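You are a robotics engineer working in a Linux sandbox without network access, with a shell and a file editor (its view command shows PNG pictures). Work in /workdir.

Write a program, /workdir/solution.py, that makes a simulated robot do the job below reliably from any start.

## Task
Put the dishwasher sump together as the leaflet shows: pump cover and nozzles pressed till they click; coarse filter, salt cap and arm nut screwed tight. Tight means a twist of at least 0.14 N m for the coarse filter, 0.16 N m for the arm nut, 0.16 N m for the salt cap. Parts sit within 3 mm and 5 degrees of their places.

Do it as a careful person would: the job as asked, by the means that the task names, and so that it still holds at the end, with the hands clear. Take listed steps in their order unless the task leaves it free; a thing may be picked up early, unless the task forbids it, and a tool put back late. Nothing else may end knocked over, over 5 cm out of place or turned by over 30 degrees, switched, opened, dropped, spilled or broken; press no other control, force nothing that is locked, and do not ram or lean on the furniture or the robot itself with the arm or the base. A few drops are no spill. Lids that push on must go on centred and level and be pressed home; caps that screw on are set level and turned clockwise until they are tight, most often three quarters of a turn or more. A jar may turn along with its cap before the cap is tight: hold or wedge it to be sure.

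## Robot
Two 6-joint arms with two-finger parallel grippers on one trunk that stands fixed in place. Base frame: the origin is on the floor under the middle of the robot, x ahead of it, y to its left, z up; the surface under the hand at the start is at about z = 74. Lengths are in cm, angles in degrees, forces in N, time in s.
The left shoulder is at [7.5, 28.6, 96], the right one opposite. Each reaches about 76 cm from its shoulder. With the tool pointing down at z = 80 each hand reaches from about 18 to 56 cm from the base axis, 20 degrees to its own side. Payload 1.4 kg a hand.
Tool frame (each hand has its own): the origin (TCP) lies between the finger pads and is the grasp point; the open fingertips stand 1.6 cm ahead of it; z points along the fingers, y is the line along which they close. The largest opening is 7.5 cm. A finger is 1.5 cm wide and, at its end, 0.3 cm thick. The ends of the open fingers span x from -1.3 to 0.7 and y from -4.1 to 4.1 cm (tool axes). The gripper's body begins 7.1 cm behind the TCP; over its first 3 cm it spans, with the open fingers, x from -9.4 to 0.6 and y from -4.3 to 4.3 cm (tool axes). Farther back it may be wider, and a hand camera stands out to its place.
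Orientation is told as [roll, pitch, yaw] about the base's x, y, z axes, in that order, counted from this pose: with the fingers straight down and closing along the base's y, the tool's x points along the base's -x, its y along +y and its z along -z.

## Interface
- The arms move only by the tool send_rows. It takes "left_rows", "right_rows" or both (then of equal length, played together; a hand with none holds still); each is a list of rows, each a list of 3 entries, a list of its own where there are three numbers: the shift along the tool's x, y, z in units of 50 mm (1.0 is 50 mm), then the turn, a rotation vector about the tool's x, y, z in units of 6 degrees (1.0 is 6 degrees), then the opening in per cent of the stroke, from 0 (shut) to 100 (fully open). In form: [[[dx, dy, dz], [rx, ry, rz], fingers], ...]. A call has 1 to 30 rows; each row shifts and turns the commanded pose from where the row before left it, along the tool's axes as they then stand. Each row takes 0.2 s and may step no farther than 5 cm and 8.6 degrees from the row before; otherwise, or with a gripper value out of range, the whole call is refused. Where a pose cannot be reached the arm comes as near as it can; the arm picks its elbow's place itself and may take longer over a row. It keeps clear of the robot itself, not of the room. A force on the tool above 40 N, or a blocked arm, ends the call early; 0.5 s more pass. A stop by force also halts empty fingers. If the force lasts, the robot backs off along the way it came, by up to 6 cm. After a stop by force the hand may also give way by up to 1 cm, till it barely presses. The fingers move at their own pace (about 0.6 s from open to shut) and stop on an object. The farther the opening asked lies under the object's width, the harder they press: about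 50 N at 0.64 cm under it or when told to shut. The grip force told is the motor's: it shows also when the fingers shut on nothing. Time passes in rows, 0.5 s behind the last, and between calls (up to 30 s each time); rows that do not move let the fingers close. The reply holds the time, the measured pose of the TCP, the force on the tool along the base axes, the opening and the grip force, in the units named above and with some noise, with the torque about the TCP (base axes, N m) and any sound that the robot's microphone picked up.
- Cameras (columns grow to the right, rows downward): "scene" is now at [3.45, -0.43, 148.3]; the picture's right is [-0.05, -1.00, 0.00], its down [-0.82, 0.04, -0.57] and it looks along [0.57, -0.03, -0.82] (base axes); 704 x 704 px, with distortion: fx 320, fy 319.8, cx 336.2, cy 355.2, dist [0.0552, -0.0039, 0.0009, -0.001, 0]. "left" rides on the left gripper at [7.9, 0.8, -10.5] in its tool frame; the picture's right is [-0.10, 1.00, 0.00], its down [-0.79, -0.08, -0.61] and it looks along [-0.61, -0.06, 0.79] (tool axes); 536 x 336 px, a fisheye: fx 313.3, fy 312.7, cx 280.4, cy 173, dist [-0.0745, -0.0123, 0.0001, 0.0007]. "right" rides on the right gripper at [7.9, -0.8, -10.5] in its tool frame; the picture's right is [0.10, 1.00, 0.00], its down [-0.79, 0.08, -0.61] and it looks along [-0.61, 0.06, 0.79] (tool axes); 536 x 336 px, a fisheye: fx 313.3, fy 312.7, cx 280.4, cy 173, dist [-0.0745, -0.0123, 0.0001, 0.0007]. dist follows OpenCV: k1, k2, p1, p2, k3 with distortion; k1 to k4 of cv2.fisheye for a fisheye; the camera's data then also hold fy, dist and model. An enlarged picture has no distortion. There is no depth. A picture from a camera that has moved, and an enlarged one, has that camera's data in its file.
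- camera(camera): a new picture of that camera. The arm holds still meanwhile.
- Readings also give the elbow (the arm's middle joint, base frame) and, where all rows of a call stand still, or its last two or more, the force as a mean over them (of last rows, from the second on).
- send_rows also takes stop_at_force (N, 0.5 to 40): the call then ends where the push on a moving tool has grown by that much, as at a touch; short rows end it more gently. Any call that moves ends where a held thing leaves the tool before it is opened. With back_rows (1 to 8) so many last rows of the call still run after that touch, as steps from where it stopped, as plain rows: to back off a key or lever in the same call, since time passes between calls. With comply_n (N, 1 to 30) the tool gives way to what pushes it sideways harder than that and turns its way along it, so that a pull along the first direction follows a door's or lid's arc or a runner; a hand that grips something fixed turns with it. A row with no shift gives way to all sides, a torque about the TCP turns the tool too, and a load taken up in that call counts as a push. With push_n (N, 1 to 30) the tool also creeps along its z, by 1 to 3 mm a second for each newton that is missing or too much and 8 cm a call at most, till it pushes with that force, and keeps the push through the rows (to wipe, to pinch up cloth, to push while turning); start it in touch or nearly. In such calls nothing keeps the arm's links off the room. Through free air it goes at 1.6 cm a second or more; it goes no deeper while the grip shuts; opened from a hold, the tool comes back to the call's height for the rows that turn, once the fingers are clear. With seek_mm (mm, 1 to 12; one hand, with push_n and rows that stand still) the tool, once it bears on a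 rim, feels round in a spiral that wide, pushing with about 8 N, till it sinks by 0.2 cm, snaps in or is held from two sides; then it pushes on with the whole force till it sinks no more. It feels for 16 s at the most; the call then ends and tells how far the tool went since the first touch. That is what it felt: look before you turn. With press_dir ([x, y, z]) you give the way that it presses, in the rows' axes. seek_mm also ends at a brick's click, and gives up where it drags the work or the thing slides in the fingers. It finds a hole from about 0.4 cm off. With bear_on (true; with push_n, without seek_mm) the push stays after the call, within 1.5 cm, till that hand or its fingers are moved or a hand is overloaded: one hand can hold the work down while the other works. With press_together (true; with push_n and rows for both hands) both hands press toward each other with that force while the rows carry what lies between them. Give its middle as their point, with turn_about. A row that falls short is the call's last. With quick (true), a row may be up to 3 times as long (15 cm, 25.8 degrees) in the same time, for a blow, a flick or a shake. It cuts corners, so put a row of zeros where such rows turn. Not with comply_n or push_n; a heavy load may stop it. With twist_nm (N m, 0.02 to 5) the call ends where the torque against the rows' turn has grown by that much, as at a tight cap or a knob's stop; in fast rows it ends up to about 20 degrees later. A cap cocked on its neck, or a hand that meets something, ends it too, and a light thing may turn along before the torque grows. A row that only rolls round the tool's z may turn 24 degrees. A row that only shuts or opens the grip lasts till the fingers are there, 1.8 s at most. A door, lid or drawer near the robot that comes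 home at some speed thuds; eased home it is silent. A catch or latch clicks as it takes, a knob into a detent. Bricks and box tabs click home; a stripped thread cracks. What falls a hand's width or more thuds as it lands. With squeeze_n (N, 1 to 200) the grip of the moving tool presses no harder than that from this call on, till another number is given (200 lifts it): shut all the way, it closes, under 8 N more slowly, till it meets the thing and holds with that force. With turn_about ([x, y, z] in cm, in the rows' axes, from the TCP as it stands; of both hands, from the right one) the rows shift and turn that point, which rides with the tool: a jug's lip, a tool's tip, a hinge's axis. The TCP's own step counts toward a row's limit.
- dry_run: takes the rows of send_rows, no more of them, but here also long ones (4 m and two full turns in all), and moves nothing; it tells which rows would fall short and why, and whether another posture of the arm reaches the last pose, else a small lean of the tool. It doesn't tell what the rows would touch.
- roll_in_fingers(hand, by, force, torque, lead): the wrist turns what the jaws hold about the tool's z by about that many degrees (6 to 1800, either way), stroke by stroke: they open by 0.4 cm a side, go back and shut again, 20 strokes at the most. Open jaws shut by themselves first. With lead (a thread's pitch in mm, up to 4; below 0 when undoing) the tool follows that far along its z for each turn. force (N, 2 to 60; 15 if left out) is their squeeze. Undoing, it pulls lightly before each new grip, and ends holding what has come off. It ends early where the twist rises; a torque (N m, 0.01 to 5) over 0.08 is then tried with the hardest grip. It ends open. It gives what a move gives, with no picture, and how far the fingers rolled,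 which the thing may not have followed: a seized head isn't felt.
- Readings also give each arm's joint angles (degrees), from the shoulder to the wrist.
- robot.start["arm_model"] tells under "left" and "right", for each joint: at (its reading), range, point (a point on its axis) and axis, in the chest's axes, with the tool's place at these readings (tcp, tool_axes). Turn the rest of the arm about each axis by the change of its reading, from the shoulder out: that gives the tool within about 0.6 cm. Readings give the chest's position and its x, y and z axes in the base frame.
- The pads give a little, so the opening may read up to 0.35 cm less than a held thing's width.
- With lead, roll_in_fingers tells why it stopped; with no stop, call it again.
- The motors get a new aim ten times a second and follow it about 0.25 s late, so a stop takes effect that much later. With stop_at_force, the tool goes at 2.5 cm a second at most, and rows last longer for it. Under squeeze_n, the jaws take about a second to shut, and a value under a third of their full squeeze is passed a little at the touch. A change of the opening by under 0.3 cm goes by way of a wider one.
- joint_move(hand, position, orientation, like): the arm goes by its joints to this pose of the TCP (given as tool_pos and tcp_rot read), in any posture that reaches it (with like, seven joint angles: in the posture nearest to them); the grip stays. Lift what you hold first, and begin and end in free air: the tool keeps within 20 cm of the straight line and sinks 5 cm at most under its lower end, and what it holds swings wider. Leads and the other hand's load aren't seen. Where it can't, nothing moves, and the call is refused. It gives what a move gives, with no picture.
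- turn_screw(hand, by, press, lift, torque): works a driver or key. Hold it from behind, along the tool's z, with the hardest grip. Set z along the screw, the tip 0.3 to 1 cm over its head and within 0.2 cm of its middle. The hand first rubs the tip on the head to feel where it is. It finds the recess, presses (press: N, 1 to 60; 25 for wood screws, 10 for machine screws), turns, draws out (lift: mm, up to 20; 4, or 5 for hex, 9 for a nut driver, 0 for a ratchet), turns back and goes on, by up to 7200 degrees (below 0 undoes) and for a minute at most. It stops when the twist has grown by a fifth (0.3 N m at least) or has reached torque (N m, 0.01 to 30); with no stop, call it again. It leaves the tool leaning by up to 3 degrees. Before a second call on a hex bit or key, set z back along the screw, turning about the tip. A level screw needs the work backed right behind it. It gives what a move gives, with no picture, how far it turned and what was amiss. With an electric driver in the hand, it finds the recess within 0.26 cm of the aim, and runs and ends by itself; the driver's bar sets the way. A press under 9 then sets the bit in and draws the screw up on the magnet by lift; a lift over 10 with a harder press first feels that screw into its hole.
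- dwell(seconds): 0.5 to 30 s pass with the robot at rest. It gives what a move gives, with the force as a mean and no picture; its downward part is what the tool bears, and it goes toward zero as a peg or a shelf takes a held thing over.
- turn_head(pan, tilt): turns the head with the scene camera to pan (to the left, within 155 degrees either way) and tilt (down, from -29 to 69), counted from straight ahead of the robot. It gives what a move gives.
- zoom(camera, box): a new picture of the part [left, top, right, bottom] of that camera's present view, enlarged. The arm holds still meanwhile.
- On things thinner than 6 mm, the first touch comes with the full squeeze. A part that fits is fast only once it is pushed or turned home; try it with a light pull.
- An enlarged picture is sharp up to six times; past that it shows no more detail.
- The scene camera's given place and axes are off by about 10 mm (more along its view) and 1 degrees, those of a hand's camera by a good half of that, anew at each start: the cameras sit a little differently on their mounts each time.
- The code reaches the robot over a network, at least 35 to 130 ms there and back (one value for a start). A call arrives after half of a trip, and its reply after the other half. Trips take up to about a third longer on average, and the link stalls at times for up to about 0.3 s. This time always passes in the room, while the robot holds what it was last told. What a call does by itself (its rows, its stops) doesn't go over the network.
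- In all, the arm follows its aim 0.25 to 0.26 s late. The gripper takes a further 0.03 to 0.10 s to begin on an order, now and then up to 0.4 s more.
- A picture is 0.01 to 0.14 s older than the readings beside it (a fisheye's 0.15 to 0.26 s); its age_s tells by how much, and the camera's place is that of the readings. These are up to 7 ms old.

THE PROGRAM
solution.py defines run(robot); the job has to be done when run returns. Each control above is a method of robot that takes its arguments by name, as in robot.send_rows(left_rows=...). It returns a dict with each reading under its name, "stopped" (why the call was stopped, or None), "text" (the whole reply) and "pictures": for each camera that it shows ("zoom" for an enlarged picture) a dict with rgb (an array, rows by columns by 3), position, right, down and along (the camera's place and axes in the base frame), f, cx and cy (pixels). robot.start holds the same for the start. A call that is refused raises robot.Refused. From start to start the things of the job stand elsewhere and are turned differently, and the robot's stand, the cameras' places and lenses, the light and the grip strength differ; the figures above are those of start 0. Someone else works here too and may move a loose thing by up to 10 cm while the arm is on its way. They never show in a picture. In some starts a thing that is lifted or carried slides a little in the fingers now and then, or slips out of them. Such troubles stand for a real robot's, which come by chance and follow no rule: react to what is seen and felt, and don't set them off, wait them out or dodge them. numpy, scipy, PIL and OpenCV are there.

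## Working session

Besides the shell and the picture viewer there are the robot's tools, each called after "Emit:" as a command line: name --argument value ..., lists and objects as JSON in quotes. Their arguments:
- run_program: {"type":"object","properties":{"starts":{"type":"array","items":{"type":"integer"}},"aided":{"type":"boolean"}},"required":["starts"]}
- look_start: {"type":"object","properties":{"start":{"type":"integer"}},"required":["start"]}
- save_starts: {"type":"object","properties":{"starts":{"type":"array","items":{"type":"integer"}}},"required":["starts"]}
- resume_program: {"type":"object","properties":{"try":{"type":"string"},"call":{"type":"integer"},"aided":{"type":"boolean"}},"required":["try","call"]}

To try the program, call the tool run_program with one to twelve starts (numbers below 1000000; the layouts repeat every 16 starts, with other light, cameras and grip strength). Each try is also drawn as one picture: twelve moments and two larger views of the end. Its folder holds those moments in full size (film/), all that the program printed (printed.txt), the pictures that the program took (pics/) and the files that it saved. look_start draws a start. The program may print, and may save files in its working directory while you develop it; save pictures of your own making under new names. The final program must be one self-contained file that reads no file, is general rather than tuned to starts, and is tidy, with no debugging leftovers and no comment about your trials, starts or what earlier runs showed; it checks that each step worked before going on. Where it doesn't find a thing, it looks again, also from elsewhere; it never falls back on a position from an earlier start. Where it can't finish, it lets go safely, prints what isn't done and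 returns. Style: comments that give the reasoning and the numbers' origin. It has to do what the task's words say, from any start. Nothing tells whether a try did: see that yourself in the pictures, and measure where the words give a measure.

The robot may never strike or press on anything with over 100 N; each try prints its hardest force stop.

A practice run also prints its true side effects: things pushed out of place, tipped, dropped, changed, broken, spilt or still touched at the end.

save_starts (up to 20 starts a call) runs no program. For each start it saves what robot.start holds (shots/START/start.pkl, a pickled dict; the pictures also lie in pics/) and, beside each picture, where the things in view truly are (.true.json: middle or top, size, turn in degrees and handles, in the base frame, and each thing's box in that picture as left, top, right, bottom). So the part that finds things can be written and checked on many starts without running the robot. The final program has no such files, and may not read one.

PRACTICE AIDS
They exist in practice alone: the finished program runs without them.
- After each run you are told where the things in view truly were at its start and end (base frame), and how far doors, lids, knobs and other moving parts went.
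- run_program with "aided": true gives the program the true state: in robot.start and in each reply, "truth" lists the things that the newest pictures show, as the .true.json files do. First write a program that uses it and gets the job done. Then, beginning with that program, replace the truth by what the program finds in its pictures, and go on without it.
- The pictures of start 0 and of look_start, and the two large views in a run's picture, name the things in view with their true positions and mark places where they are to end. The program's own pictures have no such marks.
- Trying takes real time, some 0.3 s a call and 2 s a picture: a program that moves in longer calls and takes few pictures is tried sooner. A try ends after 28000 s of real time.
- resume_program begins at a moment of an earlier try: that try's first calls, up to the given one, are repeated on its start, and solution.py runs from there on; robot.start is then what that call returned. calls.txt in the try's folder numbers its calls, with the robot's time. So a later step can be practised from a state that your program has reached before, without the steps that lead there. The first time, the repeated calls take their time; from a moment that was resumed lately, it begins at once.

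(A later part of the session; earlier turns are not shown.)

```bash
cd /workdir && cat src/85_bench.py
```

```text
# ----------------------------------------------------------------------------------------------
# What is known about the bench. The sump is bolted down, so it is the measure of all the rest:
# every camera is located by how it sees the sump.
# ----------------------------------------------------------------------------------------------
HALVES = {"left": (22, 82, -8, 46), "right": (22, 82, -66, -6)}
SEEN = 0.45    # true finds score 0.55 to 0.95, false ones under 0.4
SUNK = {"valve ball": 0.2, "yellow nozzle": 0.7, "green nozzle": 0.7}    # into holes of the peg board


def grid(region, step):
    x, y = np.meshgrid(np.arange(*region[:2], step), np.arange(*region[2:], step))
    return np.c_[x.ravel(), y.ravel(), np.full(x.size, TABLE)]


def around(thing, margin, pose=None):
    """Points that enclose the thing with a margin."""
    hull = apply(thing.pose if pose is None else pose, thing.shape.hull)
    return (hull[:, None] + margin * np.vstack([np.eye(3), -np.eye(3)])).reshape(-1, 3)


class Bench:
    def __init__(self, robot):
        self.robot = robot
        self.things = make_kit()
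        self.sump, self.board, self.bar = (self.things[name] for name in ("sump", "peg board", "nozzle arm"))
        self.loose = [self.board] + [self.things[step.part] for step in STEPS]
        self.arms = {side: Arm(robot, side) for side in HALVES}
        self.lens = robot.start["pictures"]["scene"]
        self.eye = told_pose(self.lens)

    def models(self, *but):
        return [thing.model for thing in self.things.values() if thing.pose is not None and thing not in but]

    def scene_view(self, points):
        return View(zoomed(self.robot, "scene", self.lens, apply(inv(self.eye), points)), self.eye)

    def find_sump(self):
        for pan, tilt in ((-8, 57), (0, 50), (-16, 62)):    # the first centres the mat
            self.robot.turn_head(pan=pan, tilt=tilt)
            self.lens = self.robot.camera(camera="scene")["pictures"]["scene"]
            self.eye = told_pose(self.lens)
            found = searched(self.scene_view(corners_of(WHOLE)), self.sump, grid((32, 66, -26, 14), 0.6), [])
            for _, guess in found[:3]:
                view = self.scene_view(around(self.sump, 2, guess))
                prior = doubt(0.3, 0.3, 1.2, 1)
                prior[:3, :3] += 2 * np.outer(view.pose[:3, 2], view.pose[:3, 2])
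                fit = fitted([view], [(self.sump.shape, np.eye(4))], guess, prior)
                if fit.quality > 0.75:
                    self.sump.pose = upright(*guess[:2, 3], TABLE, yaw_of(fit.pose))
                    self.eye = self.sump.pose @ inv(fit.pose) @ self.eye
                    return
        raise Mishap("the sump is not to be seen")

    def spots_for(self, thing, region):
        """Where the thing could lie: on the mat or on the peg board, and not inside another thing."""
        spots = grid(region, 0.5 if np.ptp(thing.shape.hull[:, 0]) > 10 else 0.25)
        for other in self.things.values():
            if other.pose is None or other is thing:
                continue
            local, hull = apply(inv(other.pose), spots * (1, 1, 0) + UP * other.centre[2]), other.shape.hull
            inside = ((local > 0.9 * hull.min(0)) & (local < 0.9 * hull.max(0))).all(1)
            if other is self.board:
                spots[inside, 2] += 1.3 - SUNK.get(thing.name.rstrip(" 12"), 0)
            elif other.name == "sieve rest":
                spots[inside, 2] -= SIEVE_REST[2]
            else:
                spots = spots[~inside]
        if thing.name == "flat sieve" and self.things["sieve rest"].pose is None:
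            spots[:, 2] -= SIEVE_REST[2]    # it hides its rest
        return spots

    def survey(self):
        """Looks for the loose things where they last were, and for the missing ones all over the mat."""
        views = {side: self.scene_view(corners_of(np.add(half, (0, 0, -6, 6)))) for side, half in HALVES.items()}
        # The large things go first, since they carry or hide the small ones.
        things = sorted((thing for thing in self.loose if not thing.stray and not thing.fast),
                        key=lambda thing: -np.prod(np.ptp(thing.shape.hull, axis=0)))
        for thing in things:
            if thing.pose is not None and all(judged(view, thing, thing.pose, self.models(thing))[0] < SEEN
                                              for view in views.values()):
                note("survey: lost", thing.name)
                thing.pose = None
        for thing in things:
            if thing.pose is None:
                found = [entry for side, view in views.items()
                         for entry in searched(view, thing, self.spots_for(thing, HALVES[side]), self.models())]
                thing.pose = best_first([(SEEN, None), *found])[0][1]
                note("survey", thing.name, [round(f[0], 2) for f in best_first(found)[:1]], None if thing.pose is None else (thing.pose[:3, 3], round(yaw_of(thing.pose) / DEG)))
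            if thing.pose is not None:
                thing.backdrop = {side: view.thumbnail for side, view in views.items()}
        sieve, rest = self.things["flat sieve"], self.things["sieve rest"]
        if rest.pose is None and sieve.pose is not None:
            rest.pose = sieve.pose @ upright(*SIEVE_REST)
        return views

    def sight(self, arm, thing, views, looseness, least=0.55):
        """Fits a resting thing in hand views and learns from it where the arm is. Gives the fit."""
        tool = arm.pose
        to_thing = lever(thing.pose[:3, 3] - tool[:3, 3])
        prior = to_thing @ (2 * arm.error.spread(arm.read) + doubt(0.05, 0.05, 0.2, 0.2)) @ to_thing.T + looseness
        fit = fitted(views, [(thing.shape, np.eye(4))], thing.pose, prior, self.models(thing))
        note("  sight", thing.name, fit.quality, fit.count, offset(fit.pose, thing.pose) * U)
        dump(views, thing, fit, self.models(thing))
        if fit.quality < least or fit.count < 25:
            return None
        back = inv(to_thing)
        arm.error.learn(arm.read, thing.pose @ inv(fit.pose) @ tool, back @ (4 * fit.spread + looseness) @ back.T)
        change = arm.pose @ inv(tool)
        for view in views:
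            view.pose = change @ view.pose
        if arm.load:
            arm.load.pose = arm.pose @ arm.hold
        return fit._replace(pose=change @ fit.pose)

    def sight_sump(self, arm, *more_views):
        # Up to 45 degrees off the camera's axis: wider pictures get too coarse.
        points = apply(inv(arm.pose @ arm.mount), around(self.sump, 2))
        points = points / np.maximum(points[:, 2:], 1e-3)
        points = np.c_[np.clip(points[:, :2], -0.9, 0.9), np.ones(len(points))]
        view = arm.look(apply(arm.pose @ arm.mount, points))
        return self.sight(arm, self.sump, [view, *more_views], doubt(0, 0, 0, 0))

    def sight_loose(self, arm, thing, margin):
        """Updates where a loose thing lies, as this arm sees it."""
        view = arm.look(around(thing, 0.4 + margin))
        if len(view.edges([thing.model], [self.sump.model])[0]) < 30:
            return self.sight_sump(arm)    # it has fallen into the tub, which hides it but tells where it is
        fit = self.sight(arm, thing, [view], doubt(0.3 * margin, 0.1, 2 if thing.stray else 0.5, 6))
        if fit:
            axes = fit.pose if thing.stray else turned(yaw_of(fit.pose @ inv(thing.pose))) @ thing.pose[:3, :3]
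            thing.pose = thing.shape.centred(axes, apply(fit.pose, thing.shape.middle))
        return fit

    def sight_placed(self, arm, thing, looseness, *more_views):
        """Updates where a thing on the sump is, from one picture with the sump and one without."""
        views = [arm.look(around(thing, 0.8)), *more_views]
        self.sight_sump(arm, *views)
        fit = fitted(views, [(thing.shape, np.eye(4))], thing.pose, looseness, self.models(thing))
        note("  placed", thing.name, fit.quality, fit.count, offset(fit.pose, thing.pose) * U)
        dump(views, thing, fit, self.models(thing))
        if fit.quality < 0.55 or fit.count < 25:
            return False
        thing.pose = fit.pose
        return True

    def sight_bar(self, arm, *more_views):
        """Updates how the nozzle arm, which turns freely on its spindle, has swung with its nozzles."""
        spread = 4
        for _ in range(9):
            before = yaw_of(self.bar.pose)
            if not self.sight_placed(arm, self.bar, doubt(0.1, 0.1, 0.7, spread), *more_views):
                # Look for it more widely, and then farther round.
                self.bar.pose, spread = self.bar.pose @ upright(0, 0, 0, 36 * DEG * (spread > 4)), 15
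            elif abs(wrapped(yaw_of(self.bar.pose) - before)) < 2 * DEG:
                break
            else:
                self.robot.dwell(seconds=2)    # it may be swinging still
            more_views = ()
        else:
            raise Mishap("the nozzle arm is not seen at rest on its spindle")
        for step in STEPS:
            if step.mate == self.bar.name and self.things[step.part].fast:
                self.things[step.part].pose = self.bar.pose @ upright(*step.place)

    def sight_load(self, arm):
        """Updates how the load sits in the fingers, where it may have slid. Gives the picture."""
        load, tool = arm.load, arm.pose
        load.pose = arm.held
        pinch = frame(tool, apply(tool, PINCH))    # it turns and slides about the pads
        axes, place = np.kron(np.eye(2), tool[:3, :3]), inv(pinch) @ load.pose
        fits = []
        for looseness in (1, 3.5) if arm.width > 0.2 else ():
            view = arm.look(around(load, 0.6 * looseness))
            prior = axes @ np.diag(looseness * np.array([0.2, 0.04, 0.2, 1.2 * DEG, 5 * DEG, 2 * DEG])) ** 2 @ axes.T
            fit = fitted([view], [(load.shape, place)], pinch, prior, self.models(load))
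            note("  load", load.name, fit.quality, fit.count, axes.T @ offset(fit.pose, pinch) * U, arm.width)
            dump([view], load, fit._replace(pose=fit.pose @ place), self.models(load))
            fits.append((fit.quality, looseness, fit.pose, view))
            if fit.quality > 0.65:
                break
        if not fits or max(fits)[0] < 0.5:
            raise Mishap(f"the {load.name} is not seen in the fingers")
        load.pose = max(fits)[2] @ place
        arm.hold = inv(tool) @ load.pose
        return max(fits)[3]
```

```bash
cd /workdir && cat src/50_kit.py src/82_stray.py
```

```text
# ----------------------------------------------------------------------------------------------
# The kit. Its sizes were measured by fitting these same models to close pictures from many sides.
# Every thing has its origin in the middle of its foot, z up and x along its length or its rib.
# ----------------------------------------------------------------------------------------------
TABLE = 74.0

# Places on the sump, whose x points to the salt neck's end and whose y points away from the robot.
FLOOR, DECK = 1.2, 5.2
BALL_SEAT, PUMP, STUD = (-9.75, -3.6), (-9.05, 2.21), (-2.74, -0.49)
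SPINDLE, NECK = (3.57, 1.83), (10.59, -3.96)
INNER_HOLE, OUTER_HOLE = 4.77, 8.44    # from the middle of the nozzle arm
SIEVE_REST = (-1.75, 0.47, -1.4)       # the block on which the sieve is laid out, from the sieve


def sump_shape():
    shape = Shape(0.3).box(14.25, 7.77, 0.1, DECK, solid=False).block(-14.25, 14.25, -7.77, 7.77, 0, FLOOR)
    shape.rectangle(-12.77, 6.29, -5.98, 5.98, DECK).rectangle(-12.77, 6.29, -5.98, 5.98, FLOOR)
    shape.block(-14.25, -12.77, -7.77, 7.77, 0, DECK).block(6.29, 14.25, -7.77, 7.77, 0, DECK)
    shape.block(-14.25, 14.25, -7.77, -5.98, 0, DECK).block(-14.25, 14.25, 5.98, 7.77, 0, DECK)
    shape.block(-16.6, 16.6, -1.2, 1.2, 0, 0.7)    # the tabs with their bolts
    shape.block(-10.1, -8, 7.77, 11, 0, 3.3).block(2.5, 4.6, 7.77, 11, 0, 3.3)    # the pipe stubs
    for at, outer, inner, foot, top in ((PUMP, 2.48, 2.15, FLOOR, 2.35), (STUD, 2.97, 2.55, FLOOR, 1.87),
                                        (BALL_SEAT, 1.25, 0.52, FLOOR, 1.96), (NECK, 1.93, 1.47, DECK, 6.57)):
        shape.lathe([(outer, foot), (outer, top), (inner, top), (inner, foot)], at, faint=(0, 3))
    shape.lathe([(0.24, FLOOR), (0.24, 2.82), (0, 2.82)], PUMP, faint=(0,))
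    shape.lathe([(0.283, FLOOR), (0.283, 2.82), (0, 2.82)], STUD, faint=(0,))
    return shape.lathe([(1.305, FLOOR), (1.305, 8.87), (0.694, 8.87), (0.694, 11.85), (0.496, 11.85),
                        (0.496, 13.13), (0, 13.13)], SPINDLE, faint=(4,))


def leaflet_shape():
    """An A3 sheet that leans back at 60 degrees; a flight of steps stands in for it and its prop."""
    shape = Shape(0.5).lines((-21, -7.4, 0.4), (21, -7.4, 0.4), (21, 7.4, 26.3), (-21, 7.4, 26.3), (-21, -7.4, 0.4))
    for share in np.arange(1, 9) / 8:
        shape.block(-20.5, 20.5, 14.8 * share - 8.8, 8, 0, 26 * share)
    return shape


def sieve_shape():
    """The sieve's origin is in its collar. Its dots are the best edges that it has."""
    shape = Shape(0.25).block(-10.6, 9.6, -6.1, 7.1, 0, 0.17)
    shape.rectangle(-10.57, 9.57, -6.06, 7.06, 0.35).rectangle(-10.18, 9.18, -5.67, 6.7, 0.35)
    shape.lathe([(2.92, 0.18), (2.92, 1.2), (2.64, 1.2), (2.64, 0.18)], faint=(0, 3))
    for x, y in itertools.product(2 * np.arange(9) - 8.32, 2 * np.arange(5) - 3.07):
        if np.hypot(x, y) > 3.6 and np.hypot(x - 6.3, y - 2.3) > 2.3:
            shape.circle(0.75, 0.18, (x, y))
    return shape.circle(1.4, 0.18, np.subtract(SPINDLE, STUD))


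def coarse_filter_shape():
    shape = Shape(0.15).box(1.965, 0.37, 6, 7.33)
    for z in (1.26, 2.54, 3.74, 4.7):    # the hoops of its lattice
        shape.circle(1.81, z)
    return shape.lathe([(1.804, 0.11), (1.804, 5.51), (2.394, 5.51), (2.394, 5.9), (2.295, 6), (0, 6)], faint=(1,))


def nozzle_arm_shape():
    shape = Shape(0.15).box(10.15, 1.233, 0.125, 1.353, solid=False).block(-10.15, 10.15, -1.23, 1.23, 0.125, 1.25)
    for x in (-OUTER_HOLE, -INNER_HOLE, INNER_HOLE, OUTER_HOLE):
        shape.circle(0.388, 1.26, (x, 0))    # the foot of the hole's chamfer
    return shape.lathe([(1.678, 0.125), (1.678, 2), (0.707, 2), (0.707, 0)], faint=(0, 3))


def nozzle_shape():
    return Shape(0.07).lathe([(0, 0.08), (0.388, 0.08), (0.388, 0.7), (0.736, 0.7), (0.736, 1.78), (0.544, 1.99),
                              (0.17, 1.99), (0, 1.99)], faint=(2,))


# A way to take an upright thing. width: between the pads; lowest: how far down on the thing the
# fingertips may come; yaws: the ways that the fingers may lean, in the thing's frame (None: any
# way); along: the thing's x at the pads; seats: whether the fingers leave room for seating it.
Grip = collections.namedtuple("Grip", "width lowest yaws along seats", defaults=(None, 0.0, True))
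RIB_ENDS, RIB_SIDES = (-np.pi / 2, np.pi / 2), (0, np.pi)
PAST_SIEVE = tuple(np.arange(50, 131, 10) * DEG)    # at other yaws the sieve hides the sump from the camera

# A way to take a thing however it lies. height: the thing's z at the pads; across: the thing's
# axis along which they close ("r": any diameter).
Clamp = collections.namedtuple("Clamp", "width height across along", defaults=("r", 0.0))


@dataclasses.dataclass(eq=False)
class Thing:
    name: str
    shape: Shape
    colour: tuple              # as View.tints_at gives it
    paint: tuple               # radius and height of a circle on which that colour shows
    period: float = 0.0        # the turn after which it looks the same again (0: it is round)
    grips: list = ()
    clamps: list = ()
    pose: np.ndarray = None    # None while it is not known
    stray: bool = False        # it is not known to stand upright
    fast: bool = False         # it has clicked, or its thread has caught
    tried: tuple = ()          # the tool's axes in the grasps that have not got it seated
    backdrop: dict = None      # the last scene pictures in which it stood where it was expected

    @property
    def model(self):
        return self.shape, self.pose

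    @property
    def centre(self):
        return apply(self.pose, self.shape.middle)


def make_kit():
    def lathe(spacing, profile, *faint):
        return Shape(spacing).lathe(profile, faint=faint)

    impeller = lathe(0.1, [(1.8, 0.05), (1.8, 0.28), (0.7, 0.28), (0.7, 2), (0.33, 2), (0.33, 0.05), (1.8, 0.05)], 2, 6)
    cover = lathe(0.15, [(0, 1.66), (2.55, 1.66), (2.55, 0.1), (2.88, 0.1), (2.88, 1.66), (2.88, 1.86),
                         (2.78, 1.98), (0, 1.98)], 1).box(1.78, 0.24, 1.98, 3.1)
    fine = lathe(0.15, [(2.46, 0.16), (2.46, 5.02), (2.835, 5.02), (2.835, 6), (2.248, 6), (2.025, 5.81),
                        (2.025, 0)], 1, 6)
    cap = lathe(0.12, [(0, 1.32), (2.01, 1.32), (2.01, 0.11), (2.12, 0.03), (2.448, 0.03), (2.448, 1.31),
                       (2.438, 1.647), (2.29, 1.8), (0, 1.8)])
    ring = lathe(0.1, [(1.3, 0.08), (1.3, 0.8), (0.733, 0.8), (0.733, 0)], 3)
    nut = lathe(0.1, [(0.533, 0.08), (0.91, 0.08), (0.91, 0.47), (1.494, 0.47), (1.494, 1.5), (0.533, 1.5),
                      (0.533, 0.08)], 6)
    things = [
        Thing("sump", sump_shape(), (-0.2, 0.13, 0.11), (6.9, DECK), 2 * np.pi),
        Thing("leaflet", leaflet_shape(), (0.22, 0.12, 0.08), (7, 13.3), 2 * np.pi),
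        Thing("peg board", Shape(0.3).box(10.5, 6.2, 0, 1.3), (0.13, 0.31, -0.21), (5.5, 1.3), np.pi),
        Thing("sieve rest", Shape(0.3).box(5.75, 5, 0, 1.4), (0.13, 0.31, -0.21), (4, 1.4), np.pi),
        Thing("valve ball", Shape(0.08).sphere(0.9, 0.9), (-0.29, 0.8, -0.66), (0.4, 1.1), 0,
              [Grip(1.8, 0.45)], [Clamp(1.8, 0.9)]),
        Thing("pump impeller", impeller, (0.11, 0.15, 0.07), (1.2, 0.5), 0,
              [Grip(1.4, 1.25)], [Clamp(1.4, 1.4), Clamp(3.6, 0.2)]),
        Thing("pump cover", cover, (0.43, 0.14, 0.09), (2.3, 1.93), np.pi,
              [Grip(3.6, 2.15, RIB_ENDS), Grip(5.8, 0.5, seats=False)], [Clamp(5.8, 1.1)]),
        Thing("flat sieve", sieve_shape(), (-0.4, 0.16, 0.09), (5, 0.28), 2 * np.pi,
              [Grip(5.9, 0.45, PAST_SIEVE), Grip(5.9, 0.45, seats=False)]),
        Thing("fine filter", fine, (-0.27, -0.34, 0.6), (2.5, 6), 0,
              [Grip(5.67, 5.25)], [Clamp(4.92, 3.2), Clamp(4.92, 1), Clamp(5.67, 5.5)]),
        Thing("coarse filter", coarse_filter_shape(), (-0.28, 0.1, 0.15), (1.6, 6), np.pi,
              [Grip(4.0, 6.35, RIB_ENDS), Grip(0.75, 6.35, RIB_SIDES), Grip(4.8, 5.15, seats=False)],
              [Clamp(3.6, 3.7), Clamp(3.6, 1), Clamp(4.8, 5.75)]),
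        Thing("salt cap", cap, (-0.03, -0.42, 0.15), (1.7, 1.8), 0,
              [Grip(4.9, 0.4)], [Clamp(4.9, 0.9)]),
        Thing("thrust ring", ring, (0.51, 0.15, 0.09), (1.03, 0.8), 0,
              [Grip(2.55, 0.15)], [Clamp(2.55, 0.4)]),
        Thing("nozzle arm", nozzle_arm_shape(), (0.18, 0.11, 0.15), (1.05, 1.9), np.pi, [Grip(3.35, 1.45)],
              [Clamp(width, 0.7, across, x) for width, across in ((2.55, "y"), (1.4, "z")) for x in (-6, -3, 3, 6)]),
        Thing("arm nut", nut, (-0.67, 0.13, 0.16), (1.0, 1.5), 0,
              [Grip(2.95, 0.58)], [Clamp(2.95, 0.9)])]
    for name, colour in (("yellow", (0.3, 0.31, -1.03)), ("green", (-0.07, -0.44, -0.34))):
        things += [Thing(f"{name} nozzle {number}", nozzle_shape(), colour, (0.5, 1.7), 0,
                         [Grip(1.5, 0.9)], [Clamp(1.5, 1.3), Clamp(1.95, 1, "z")]) for number in (1, 2)]
    return {thing.name: thing for thing in things}


# place: of the seated part, in the frame of its mate; gates: how high above that place it is when
# its foot meets a rim that it has to pass; thread: how high it is where its thread starts;
# lead: how far a turn draws it down; hole: the point of the part that meets the rims.
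Step = collections.namedtuple("Step", "part place gates clicks thread lead mate hole",
                              defaults=(False, 0, 0, "sump", (0, 0, 0)))

# The leaflet's steps, in its order. The outer nozzles go last: each nozzle steers the freely
# turning arm while it is held, and the outer ones do that with the longer lever.
STEPS = [
    Step("valve ball", (*BALL_SEAT, 1.6), (0.5,)),
    Step("pump impeller", (*PUMP, FLOOR), (1.7,)),
    Step("pump cover", (*PUMP, 1.8), (0.6,), clicks=True),
    Step("flat sieve", (*STUD, DECK), (8.0, 3.8), hole=(*np.subtract(SPINDLE, STUD), 0)),
    Step("fine filter", (*STUD, 1.4), (5.0, 0.5)),
    Step("coarse filter", (*STUD, 1.9), (5.5, 1.05), thread=0.7, lead=0.3),
    Step("salt cap", (*NECK, 5.3), (1.3,), thread=0.65, lead=0.4),
    Step("thrust ring", (*SPINDLE, 9.0), (4.2, 2.9)),
    Step("nozzle arm", (*SPINDLE, 9.8), (3.4, 2.1)),
    Step("arm nut", (*SPINDLE, 11.9), (1.3,), thread=0.9, lead=0.15),
    *(Step(f"{colour} nozzle {number}", (side * hole, 0, 0.64), (0.7,), clicks=True, mate="nozzle arm")
      for colour, hole in (("green", INNER_HOLE), ("yellow", OUTER_HOLE)) for number, side in ((1, -1), (2, 1)))]


# ----------------------------------------------------------------------------------------------
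# A part that has slipped out of the fingers may lie anywhere and any way up.
# ----------------------------------------------------------------------------------------------
# x and y from and to: the mat within the arms' reach, short of the other kit beyond y = 45.
WHOLE = (16, 82, -66, 46)


def surface_at(view, pixel, obstacles):
    """Where the ray through the pixel first meets a known thing or the table."""
    end = view.ground(pixel, TABLE)
    points = end + np.arange(20, -0.1, -0.2)[:, None] * unit(view.pose[:3, 3] - end)
    return points[(gaps(np.pad(points, ((0, 0), (0, 1))), [np.eye(4)], obstacles)[0] < 0.11).argmax()]


def mat_in(view, obstacles):
    """For every third pixel: whether its ray ends on the mat, and whether nothing known lies over that."""
    pixels = view.lattice(3)
    ground = view.ground(pixels, TABLE)
    within = ((ground[..., :2] > WHOLE[::2]) & (ground[..., :2] < WHOLE[1::2])).all(-1) & view.shows(pixels)
    bare = within.copy()
    for shape, pose in obstacles:
        bare[bare] = ~shape.hides(apply(inv(pose), view.pose[:3, 3]), apply(inv(pose), ground[bare]))
    return within, bare


def mat_tints(view, obstacles):
    """Of the bare pixels the greener half is surely mat; the rest may be the leaflet."""
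    tints = view.thumbnail[mat_in(view, obstacles)[1]]
    return np.median(tints[tints[:, 1] <= np.median(tints[:, 1])], axis=0)


def clues(view, thing, obstacles, before):
    """Where a wide picture has a patch like the thing, that is new or that nothing known accounts for."""
    pixels, (within, bare) = view.lattice(3), mat_in(view, obstacles)
    if not within.any():
        return []
    change = 0 if before is None else norm((view.thumbnail - before) * (0.5, 1, 1), axis=2)
    changed = np.clip((change - 0.08) / 0.1, 0, 1)    # the cameras' grain stays under 0.08
    alike = view.likeness(thing.colour, pixels[:, :, None], 0.7)
    patches = within * ((0.1 + 0.2 * bare + changed) * alike + 0.15 * changed)
    scale = view.f / norm(view.ground(pixels[within], TABLE).mean(0) - view.pose[:3, 3]) / 3
    patches, found = cv2.GaussianBlur(patches, (0, 0), 0.5 * thing.shape.size * scale), []
    for _ in range(4):
        place = cv2.minMaxLoc(patches)[3]
        cv2.circle(patches, place, int((thing.shape.size + 1.5) * scale), 0, -1)
        point = surface_at(view, 3 * np.array(place), obstacles)
        found.append(point + unit(view.pose[:3, 3] - point) * min(thing.shape.middle[2], thing.shape.reach))
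    return found


def rated(view, thing, fits):
    """(score, pose)s: for edges found, for their number, and for the colour inside."""
    most, found = max([fit.count for fit in fits], default=0) + 1, []
    for fit in fits:
        inside = apply(fit.pose, 0.75 * thing.shape.hull + 0.25 * thing.shape.middle)
        colour = view.likeness(thing.colour, view.pixels(inside), 0.9)
        found.append((fit.quality * (fit.count / most) ** 0.3 * colour ** 0.3, fit.pose))
    return found


def tumbled(view, thing, centre, leeway, obstacles):
    """Tries the thing every way up, its middle within leeway of centre. Gives the best (score, pose)s.

    A turn about the line of sight hides no edge, so each aspect's edges are worked out only once."""
    shape, ray, random = thing.shape, unit(centre - view.pose[:3, 3]), np.random.default_rng(0)
    scale = view.f / norm(centre - view.pose[:3, 3])
    slack = max(5, int(min(0.14 * shape.size, 0.45) * scale) | 1)
    steps = np.arange(-leeway * scale, leeway * scale, 0.7 * slack)
    shifts = np.array(list(itertools.product(steps, steps)))
    facing = Rotation.align_vectors([-ray], [UP])[0].as_matrix()
    tried = []
    for tip in [0] if shape.spheres else np.arange(0, 181, 18) * DEG:
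        spins = int(thing.period * np.sin(tip) / (20 * DEG)) + 1
        for spin in np.arange(spins) * thing.period / spins:
            aspect = facing @ rotation([tip, 0, 0]) @ turned(spin)
            points, tangents = view.edges([(shape, shape.centred(aspect, centre))])
            some = random.permutation(len(points))[:60]
            for angle in np.arange(0, 2 * np.pi, min(15 * DEG, 0.9 / shape.size)) if len(some) > 12 else ():
                turn = rotation(angle * ray)
                pixels, normals = view.outline((points[some] - centre) @ turn.T + centre, tangents[some] @ turn.T)
                scores = view.match(pixels + shifts[:, None], normals, slack) * len(points) ** 0.2
                place = centre + view.pose[:3, :2] @ shifts[scores.argmax()] / scale
                tried.append((scores.max(), shape.centred(turn @ aspect, place)))
    guesses = []
    for _, pose in best_first(tried)[:400]:
        if len(guesses) < 10 and not any(
                pose[:3, 2] @ old[:3, 2] > 0.9 and (not thing.period or abs(pose[:3, 0] @ old[:3, 0]) > 0.9)
                and norm((pose - old)[:3, 3]) < 0.3 * shape.size + 0.5 for old in guesses):
            guesses.append(pose)
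    return best_first(rated(view, thing, [refitted(view, thing, guess, 0.15, 7, obstacles) for guess in guesses]))


def refitted(view, thing, guess, aside, degrees, obstacles):
    """Fits a stray about its middle, allowing for 1 cm of doubt along the line of sight."""
    shape = thing.shape
    ray = unit(apply(guess, shape.middle) - view.pose[:3, 3])
    prior = doubt(aside, aside, degrees, degrees) + block_diag(np.outer(ray, ray), np.zeros((3, 3)))
    foot = frame(None, -shape.middle)
    fit = fitted([view], [(shape, foot)], guess @ inv(foot), prior, obstacles, tries=2)
    return fit._replace(pose=fit.pose @ foot)


def settled(thing, pose, way, obstacles, most):
    """The pose, slid by up to most against way (or along it) to where it first comes to rest."""
    poses = [shifted(pose, way * step) for step in np.linspace(most, -most, 41)]
    touching = gaps(balls_of(thing), poses, obstacles).min(1) < most / 30
    return poses[touching.argmax()] if touching.any() and not touching[0] else pose


def viewpoints(arm, centre, size, obstacles):
    """The easiest tool poses for looking past the fingers at a thing, from sides 30 degrees apart."""
    axes = [leaning(arm.bearing(centre) + yaw * DEG, pitch * DEG)
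            for yaw in range(-90, 91, 15) for pitch in range(-10, 61, 10)]
    poses = np.array([frame(axis, centre - axis @ (0.5, 0, 7 + 1.3 * size)) for axis in axes])
    cost = strain(arm, poses, OPEN, obstacles) + blindness(arm, poses, centre + 0.6 * UP, obstacles) + 6 * poses[:, 2, 2]
    cost[gaps(hand_balls(OPEN), poses, obstacles, centre[2] + min(size, 3)).min(1) < 1] = np.inf
    rays, chosen = unit(centre - (poses @ arm.mount)[:, :3, 3]), []
    while len(chosen) < 2 and cost.min() < np.inf:
        chosen.append(poses[cost.argmin()])
        cost[rays @ rays[cost.argmin()] > np.cos(30 * DEG)] += 30
    return chosen


def clampings(arm, thing, poses, obstacles):
    """For a thing at poses that differ only in yaw: yields (clamp, grasp, its strain at each pose)."""
    shape, up = thing.shape, poses[0][2, :3]
    points = np.vstack([shape.points, shape.hull])
    floor = (points @ up).min() + 0.2
    for clamp, angle in itertools.product(thing.clamps, np.arange(-180, 180, 3) * DEG):
        if clamp.across == "r":
            grasps = upright(0, 0, 0, np.arctan2(up[1], up[0])) @ TURNS @ frame(leaning(0, angle))
        else:
            quarter = rotation([90 * DEG * (clamp.across == "z"), 0, 0])
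            grasps = np.array([frame(quarter @ leaning(yaw, angle)) for yaw in RIB_SIDES])
        rise = up @ grasps[:, :3, :3]
        origins = (clamp.along, 0, clamp.height) - grasps[:, :3, :3] @ PINCH
        short = np.maximum(floor - origins @ up - (rise @ TIPS.T).min(1), 0)    # of the fingertips' room
        grasps[:, :3, 3] = origins + short[:, None] * up
        grasps = grasps[(np.abs(rise[:, 1]) < (0.05 if clamp.across == "r" else ASKEW)) & (rise[:, 2] < -0.35)]
        # No wider part of the thing may come between the fingers.
        x, y, z = np.moveaxis((points - grasps[:, None, :3, 3]) @ grasps[:, :3, :3], -1, 0)
        grasps = grasps[~((np.abs(y) > clamp.width / 2 + 0.15) & (z < 1.9) & (x < 1) & (x > z - 2.8)).any(1)]
        if not len(grasps):
            continue
        tools = (poses[None] @ grasps[:, None]).reshape(-1, 4, 4)
        costs = strain(arm, tools, clamp.width + 2 * PLAY, obstacles).reshape(len(grasps), -1)
        for index in np.argsort(costs.min(1))[:2]:
            if costs[index].min() < np.inf:
                yield clamp, grasps[index], costs[index]


def releases(shape):
    """Tilts at which to let a thing go: (cost, tilt, the tilt at which it then comes to rest).

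    It falls to where its middle is lowest; the nearer to the brink, the less sure that is."""
    tilts = np.arange(0, 181, 2) * DEG
    heights = np.array([apply(shape.lying(rotation([tilt, 0, 0]), 0), shape.middle)[2] for tilt in tilts])
    turning = np.flatnonzero(np.diff(np.diff(heights) > 0)) + 1
    brink, side, far_brink = tilts[[turning[0], turning[heights[turning].argmin()], turning[-1]]]
    ways = [(20 * share ** 2, sign * (rest + share * (limit - rest)), sign * rest)
            for rest, limit in ((0, brink), (side, far_brink)) for share in (0, 0.25, 0.5, 0.75) for sign in (-1, 1)]
    return sorted(set(ways))


def righting(arm, thing, spot, obstacles):
    """How to stand a fallen thing up on spot: (plan, the thing's pose when it is let go).

    Near the table the hand can tip a thing by a right angle at most, and only across the arm's
    direction. So one that lies upside down, or the wrong way, is first laid ready on its side."""
    shape, ways = thing.shape, releases(thing.shape)

    def settings(clamp, grip, rests):
        axis = grip[:3, 1] if clamp.across == "r" else np.array([1.0, 0, 0])
        for (cost, tilt, rest), fall in itertools.product(ways, (0, 1)):
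            poses = upright(*spot) @ TURNS @ shape.lying(rotation(tilt * axis), fall * UP)
            if (rests or not rest) and gaps(hand_balls(clamp.width + 2 * PLAY), poses[:1] @ grip, []).min() > 0:
                costs = cost + 25 * fall + strain(arm, poses @ grip, clamp.width + 2 * PLAY, obstacles)
                yield costs, poses, rest

    side = upright(*spot) @ TURNS @ shape.lying(rotation([max(way[2] for way in ways), 0, 0]), 0)
    onward = np.full(len(TURNS), 80.0)
    for clamp, grip, taking in clampings(arm, thing, side, obstacles):
        onward = np.minimum(onward, taking + min([way[0].min() for way in settings(clamp, grip, False)], default=80))
    onward = 10 + np.max([np.roll(onward, slip) for slip in (-1, 0, 1)], axis=0)
    best = Plan(), None
    for clamp, grip, taking in clampings(arm, thing, thing.pose[None], obstacles):
        for costs, poses, rest in settings(clamp, grip, True):
            if rest:
                costs = costs + onward[(poses[:, :2, 2] @ side[:, :2, 2].T).argmax(1)]
            if taking[0] + costs.min() < best[0].cost:
                best = Plan(taking[0] + costs.min(), arm, clamp.width, grip), poses[costs.argmin()]
    return best
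```

```bash
cd /workdir && cat src/90_hands.py src/92_finder.py
```

```text
# ----------------------------------------------------------------------------------------------
# Taking things and putting them down.
# ----------------------------------------------------------------------------------------------
STAGING = (29, 58, -49, 37)    # the part of the mat that is easy to reach and clear of the leaflet
EASY = 9                       # a plan that costs more is worth a second grasp


class Hands(Bench):
    def travel(self, arm, goal):
        arm.lag = np.zeros(6)
        if arm.astray:
            with contextlib.suppress(Mishap):
                arm.move(within_reach(arm, shifted(arm.pose, 4 * UP), 2.5))
            arm.renew_aim()
        arm.move(*way_to(arm, goal, self.models(arm.load)))

    def park(self, arm):
        """High up and to the side, where the arm hides nothing from the scene camera."""
        place = np.array([27, 44 * np.sign(arm.base[1]), 100])
        if norm(arm.pose[:3, 3] - place) > 6:
            self.travel(arm, frame(leaning(arm.bearing(place), 20 * DEG), place))

    def take_turn(self, arm):
        """Gets the other arm out of the way and, the first time, this one to know its error."""
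        for other in self.arms.values():
            if other is not arm:
                self.park(other)
        middle = self.sump.pose[:3, 3]
        # From 11 cm short of the sump and 18 cm up, the camera sees all of it beside the fingers.
        for turn, pitch in ((0, 16), (25, 24), (-20, 20), (10, 12)):
            if len(arm.error.sightings) >= 2:
                return
            yaw = arm.bearing(middle) + turn * DEG * np.sign(arm.base[1])
            self.travel(arm, frame(leaning(yaw, pitch * DEG), middle + turned(yaw) @ (-11, 0, 18)))
            self.sight_sump(arm)
            if arm.mat is None:
                arm.mat = mat_tints(arm.look(cube(middle, (16, 16, 0))), self.models())
        if not arm.error.sightings:
            raise Mishap(f"the {arm.side} camera does not see the sump")

    def close_on(self, arm, thing, goal, width):
        """Brings the open fingers the last of the way and shuts them, again if the hand jumps at that.

        If they hold something too wide, that is what lies under the grip, and they try a little higher."""
        opening = arm.opening
        for _ in range(4):
            for _ in range(3):
                arm.make_up(goal[:3, 3], turn=0.5)
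                arm.move(goal, stride=0.2)
                if np.abs(offset(arm.pose, goal)[:3]).max() < 0.16:
                    break
            arm.shut(goal)
            note("  shut", arm.width, width, _, offset(arm.pose, goal) * U)
            if arm.width < width - 0.5:
                break
            if arm.width > width + (0.4 if thing.stray else 0.1):
                goal = shifted(goal, 0.2 * UP)
            elif thing.fast or abs(arm.pose[2, 3] - goal[2, 3]) < 0.3:
                return
            arm.opening = opening
            arm.play([arm.aim])
        raise Mishap(f"the fingers missed the {thing.name}")

    def take_hold(self, plan, thing):
        """Comes down on the thing, looking twice on the way, and shuts the fingers on it."""
        if not plan.arm:
            raise Mishap(f"no hand can get at the {thing.name}")
        arm, wide = plan.arm, plan.width + 2 * PLAY
        self.take_turn(arm)
        thing.tried += ((thing.pose @ plan.grasp)[:3, :3],)

        def over(height):
            return within_reach(arm, shifted(thing.pose @ plan.grasp, way_out(thing.pose @ plan.grasp) * height))

        depth = min(apply(thing.pose, thing.shape.hull)[:, 2].max() - apply(over(0), TIPS)[:, 2].min(), 4)
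        roomy = gaps(hand_balls(min(OPEN, wide + 2)), [over(depth + 0.6)], self.models(thing)).min() > 0
        arm.opening = wider = min(OPEN, wide + 2 * roomy)    # the wider, the less the fingers hide
        self.travel(arm, over(depth + 2))
        for margin, height, opening, turn in ((1.5, depth + 0.6, wider, 0.7), (0.4, min(depth, 0.5), wide, 0.3)):
            if not self.sight_loose(arm, thing, margin):
                # The first time it has most likely been moved; the second, it does not lie as was thought.
                thing.stray |= len(thing.tried) > 1 and thing in self.loose
                raise Mishap(f"the {thing.name} is not where it was")
            arm.make_up(over(0)[:3, 3], turn=turn)
            arm.opening = min(OPEN, opening)
            arm.move(over(height), stride=0.3)
        self.close_on(arm, thing, over(0), plan.width)
        arm.load, arm.hold, arm.grasp = thing, inv(arm.pose) @ thing.pose, plan.grasp

    def lift(self, arm, height):
        way = UP if arm.load else way_out(arm.pose)
        arm.move(within_reach(arm, shifted(arm.pose, way * height)), stride=0.7, squeeze_n=200)

    def pick(self, plan, thing):
        note("PICK", thing.name, plan.arm.side, plan.cost, np.arccos(-(thing.pose @ plan.grasp)[2, 2]) / DEG, thing.pose[:3, 3])
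        self.take_hold(plan, thing)
        self.lift(plan.arm, 2.5)
        self.sight_load(plan.arm)
        thing.stray = False

    def sink(self, arm, seat, height, turn=0.3):
        """One stage of the way down the seat's axis. Gives the height that the load got to."""
        arm.make_up(arm.held[:3, 3], turn=turn)
        drop = arm.held[2, 3] - seat[2, 3] - height
        arm.move(within_reach(arm, shifted(seat, UP * height) @ inv(arm.hold)), stride=np.clip(abs(drop) / 4, 0.08, 0.5))
        note("   sink %.2f" % height, offset(arm.held, seat) * U)
        return arm.held[2, 3] - seat[2, 3]

    def bear(self, arm, seat, push, rub=0.0):
        """Presses the load down, rubbing it to and fro along a star. Gives the height it got to."""
        here = shifted(seat, UP * (arm.held[2, 3] - seat[2, 3]))
        way = [shifted(here, turned(angle) @ (rub, 0, 0)) for angle in np.arange(7 if rub else 0) * 154 * DEG]
        arm.move(*[pose @ inv(arm.hold) for pose in (here, *way, here)], push=push, stride=0.3, rest=1)
        note("   bear", push, offset(arm.held, seat) * U, arm.force)
        return arm.held[2, 3] - seat[2, 3]

    def let_go(self, arm):
        arm.load.pose = arm.held
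        arm.release()
        self.lift(arm, 4)

    def free_place(self, arm, thing, held_at, width, drawback=lambda pose: 0):
        """A clear place on the mat for the thing in this grasp: (drawback, pose), the least of a few."""
        others, options = self.models(thing), []
        spots = grid(STAGING, 2.5)
        # Near where the thing is, and about 42 cm out, where the hand can lean every way.
        order = norm(spots - thing.centre, axis=1) + 2 * np.abs(norm((spots - arm.base)[:, :2], axis=1) - 42)
        for spot in spots[np.argsort(order)]:
            poses = upright(*spot) @ TURNS
            poses = poses[gaps(balls_of(thing)[::3], poses, others, floor=-np.inf).min(1) > 2.9]
            if not len(poses):
                continue
            costs = strain(arm, poses @ held_at, width + 2 * PLAY, others)
            for index in np.argsort(costs)[:7 if thing.period else 1:2]:
                if costs[index] < np.inf:
                    later = drawback(poses[index])
                    options.append((later + costs[index] / 3, len(options), later, poses[index]))
            if len(options) > (8 if options and min(options)[2] < EASY else 40):
                break
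        return min(options)[2:] if options else (np.inf, None)

    def open_spot(self, arm, thing):
        """A spot on the mat with room all round it, where the hand can lean every way."""
        spots = grid(STAGING, 2.5)
        out = (spots - arm.base) * (1, 1, 0)
        room = np.full(len(spots), 3.0)
        for centres, radius in ((spots + UP, 13), (spots + 10 * UP - 15 * unit(out), 7)):    # the thing's, the wrist's
            balls = np.c_[centres, np.full(len(spots), radius)]
            room = np.minimum(room, gaps(balls, [np.eye(4)], [*self.models(thing), TRUNK], -np.inf)[0])
        return spots[np.argmax(room - 0.3 * np.abs(norm(out, axis=1) - 38))]

    def put_down(self, arm, place):
        thing, shape = arm.load, arm.load.shape
        note("PUT", thing.name, place[:3, 3], yaw_of(place) / DEG, tilt_of(place) / DEG)
        self.travel(arm, shifted(place, UP * 2.5) @ inv(arm.hold))
        if not thing.stray:
            self.sight_load(arm)
        self.sink(arm, place, 1.3, turn=0.8)
        height = self.sink(arm, place, 0.5)
        # So far from the last sighting the table's height is unsure by half a centimetre: it is felt for.
        for _ in range(5):
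            before, height = height, self.bear(arm, place, 2.5)
            if before - height < 0.08 and height < 0.4 or height < -0.7:
                break
        self.let_go(arm)
        if thing.stray or tilt_of(place) > 10 * DEG:
            # It has toppled into place, and is looked for afresh.
            thing.stray = True
            return
        thing.pose = shape.lying(turned(yaw_of(place)), np.array([*thing.centre[:2], TABLE]))
        if not self.sight_loose(arm, thing, 0.8):
            thing.stray = True
            raise Mishap(f"the {thing.name} did not stay where it was put")

    def next_move(self, thing, seat, screwed):
        """What to do toward getting the thing on its seat: (plan, what it takes, where that is put).

        Far parts can only be reached with the hand laid too flat for seating them, so they are
        first brought nearer; and a part that stands in the hand's way is first set aside."""
        arms, others = self.arms.values(), self.models(thing)
        direct = planned(arms, thing, thing.pose, others, seat, screwed)
        options = [(direct.cost, 0, direct, thing, None)]
        if direct.cost > EASY:
            fetch = planned(arms, thing, thing.pose, others)
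            if fetch.arm:
                later, place = self.free_place(fetch.arm, thing, fetch.grasp, fetch.width,
                                               lambda pose: planned(arms, thing, pose, others, seat, screwed).cost)
                options.append((max(fetch.cost, later) + 3, 1, fetch, thing, place))
        for arm in arms if thing.stray and min(options)[0] > 2 * EASY else ():
            plan, place = righting(arm, thing, self.open_spot(arm, thing), others)
            options.append((plan.cost, len(options), plan, thing, place))
        for other in self.loose if min(options)[0] > 2 * EASY else ():
            if other is thing or not other.grips or other.pose is None or norm(other.centre - thing.centre) > 28:
                continue
            rest = self.models(thing, other)
            if planned(arms, thing, thing.pose, rest).cost + EASY > min(options)[0]:
                continue
            away = planned(arms, other, other.pose, self.models(other))
            if away.arm:
                later, place = self.free_place(
                    away.arm, other, away.grasp, away.width,
                    lambda pose: planned(arms, thing, thing.pose, [*rest, (other.shape, pose)]).cost)
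                options.append((max(away.cost, later) + EASY, len(options), away, other, place))
        note("options", [(round(o[0], 1), o[3].name) for o in options])
        if min(options)[0] == np.inf:
            raise Mishap(f"no hand can get at the {thing.name}")
        return min(options)[2:]


# ----------------------------------------------------------------------------------------------
# Looking for a part that the survey has not found.
# ----------------------------------------------------------------------------------------------
# In the sump's frame: behind it and inside its near wall, which the scene camera cannot see, then
# the rest of the mat.
LOOKOUTS = [(x, y, 2) for x in (-8, 8, 30, -30, 48) for y in (10, -4, -18)]


class Finder(Hands):
    def look_at(self, centre, size):
        """Yields an arm, at each of two places from which its camera sees that centre."""
        for arm in sorted(self.arms.values(), key=lambda arm: norm(centre - arm.base)):
            poses = viewpoints(arm, centre, size, self.models())
            if len(poses) == 2:
                self.take_turn(arm)
                for pose in poses:
                    arm.opening = OPEN
                    self.travel(arm, pose)
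                    yield arm
                return

    def wide_views(self, thing, views):
        """Yields (picture, an earlier one like it if there is one, the means to enlarge a part of it)s."""
        yield [(view, thing.backdrop and thing.backdrop[side], self.scene_view) for side, view in views.items()]
        for centre in apply(self.sump.pose, LOOKOUTS):
            for arm in itertools.islice(self.look_at(centre, 11), 1):
                yield [(arm.look(cube(centre, (12, 12, 0))), None, arm.look)]

    def confirmed(self, thing, guess):
        """The thing's pose, if close pictures from two sides agree on one near the guess."""
        shape, found = thing.shape, None
        centre = apply(guess, shape.middle)
        for arm in self.look_at(centre, shape.size):
            if norm(centre - self.sump.centre) < 18:
                self.sight_sump(arm)
            view, others = arm.look(cube(centre, 0.7 * shape.size + 1.2)), self.models()
            if found is None:
                found = tumbled(view, thing, centre, 1.3, others)
                found = best_first(found + rated(view, thing, [refitted(view, thing, guess, 0.6, 5, others)]))[:6]
            else:
                again = rated(view, thing, [refitted(view, thing, pose, 0.5, 3, others) for _, pose in found])
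                found = best_first([((first[0] * second[0]) ** 0.5, second[1]) for first, second in zip(found, again)])
            stray_note(self, "hand", view, thing, centre, found)    #dev
            if not found or found[0][0] < 0.5:
                return None
        return found and settled(thing, found[0][1], UP, self.models(), 1.0)

    def find_stray(self, thing, views):
        shape, dismissed = thing.shape, []
        for group in self.wide_views(thing, views):
            others, guesses = self.models(), []
            for view, before, enlarge in group:
                for centre in clues(view, thing, others, before):
                    close = enlarge(cube(centre, shape.size + 1))
                    close.mat = view.mat
                    found = tumbled(close, thing, centre, 0.8 + 0.3 * shape.size, others)
                    stray_note(self, "clue", close, thing, centre, found, view, before)    #dev
                    for score, pose in found[:1]:
                        guesses.append((score, settled(thing, pose, unit(view.pose[:3, 3] - centre), others, 4)))
                    if found and found[0][0] > 0.7:
                        break
            for score, guess in best_first(guesses)[:3]:
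                if score > 0.42 and all(norm((guess - old)[:3, 3]) > 1 for old in dismissed):
                    pose = self.confirmed(thing, guess)
                    if pose is not None:
                        return pose
                    dismissed.append(guess)
        raise Mishap(f"the {thing.name} is not to be found")

    def locate(self, thing):
        """Brings up to date where the loose things are, and this one above all."""
        for arm in self.arms.values():
            self.park(arm)
        if thing.stray:
            thing.pose = None
        views = self.survey()
        if thing.pose is None:
            pose = self.find_stray(thing, views)
            centre = apply(pose, thing.shape.middle)
            if thing.name == "thrust ring" and pose[2, 2] < 0:    # it is the same on both sides
                pose = pose @ frame(DOWN)
            thing.stray = tilt_of(pose) > 4 * DEG and not thing.shape.spheres
            thing.pose = thing.shape.centred(pose if thing.stray else turned(yaw_of(pose)), centre)
            thing.tried = ()
            note("FOUND", thing.name, thing.centre, tilt_of(thing.pose) / DEG, truth(self.robot.last, thing))
```

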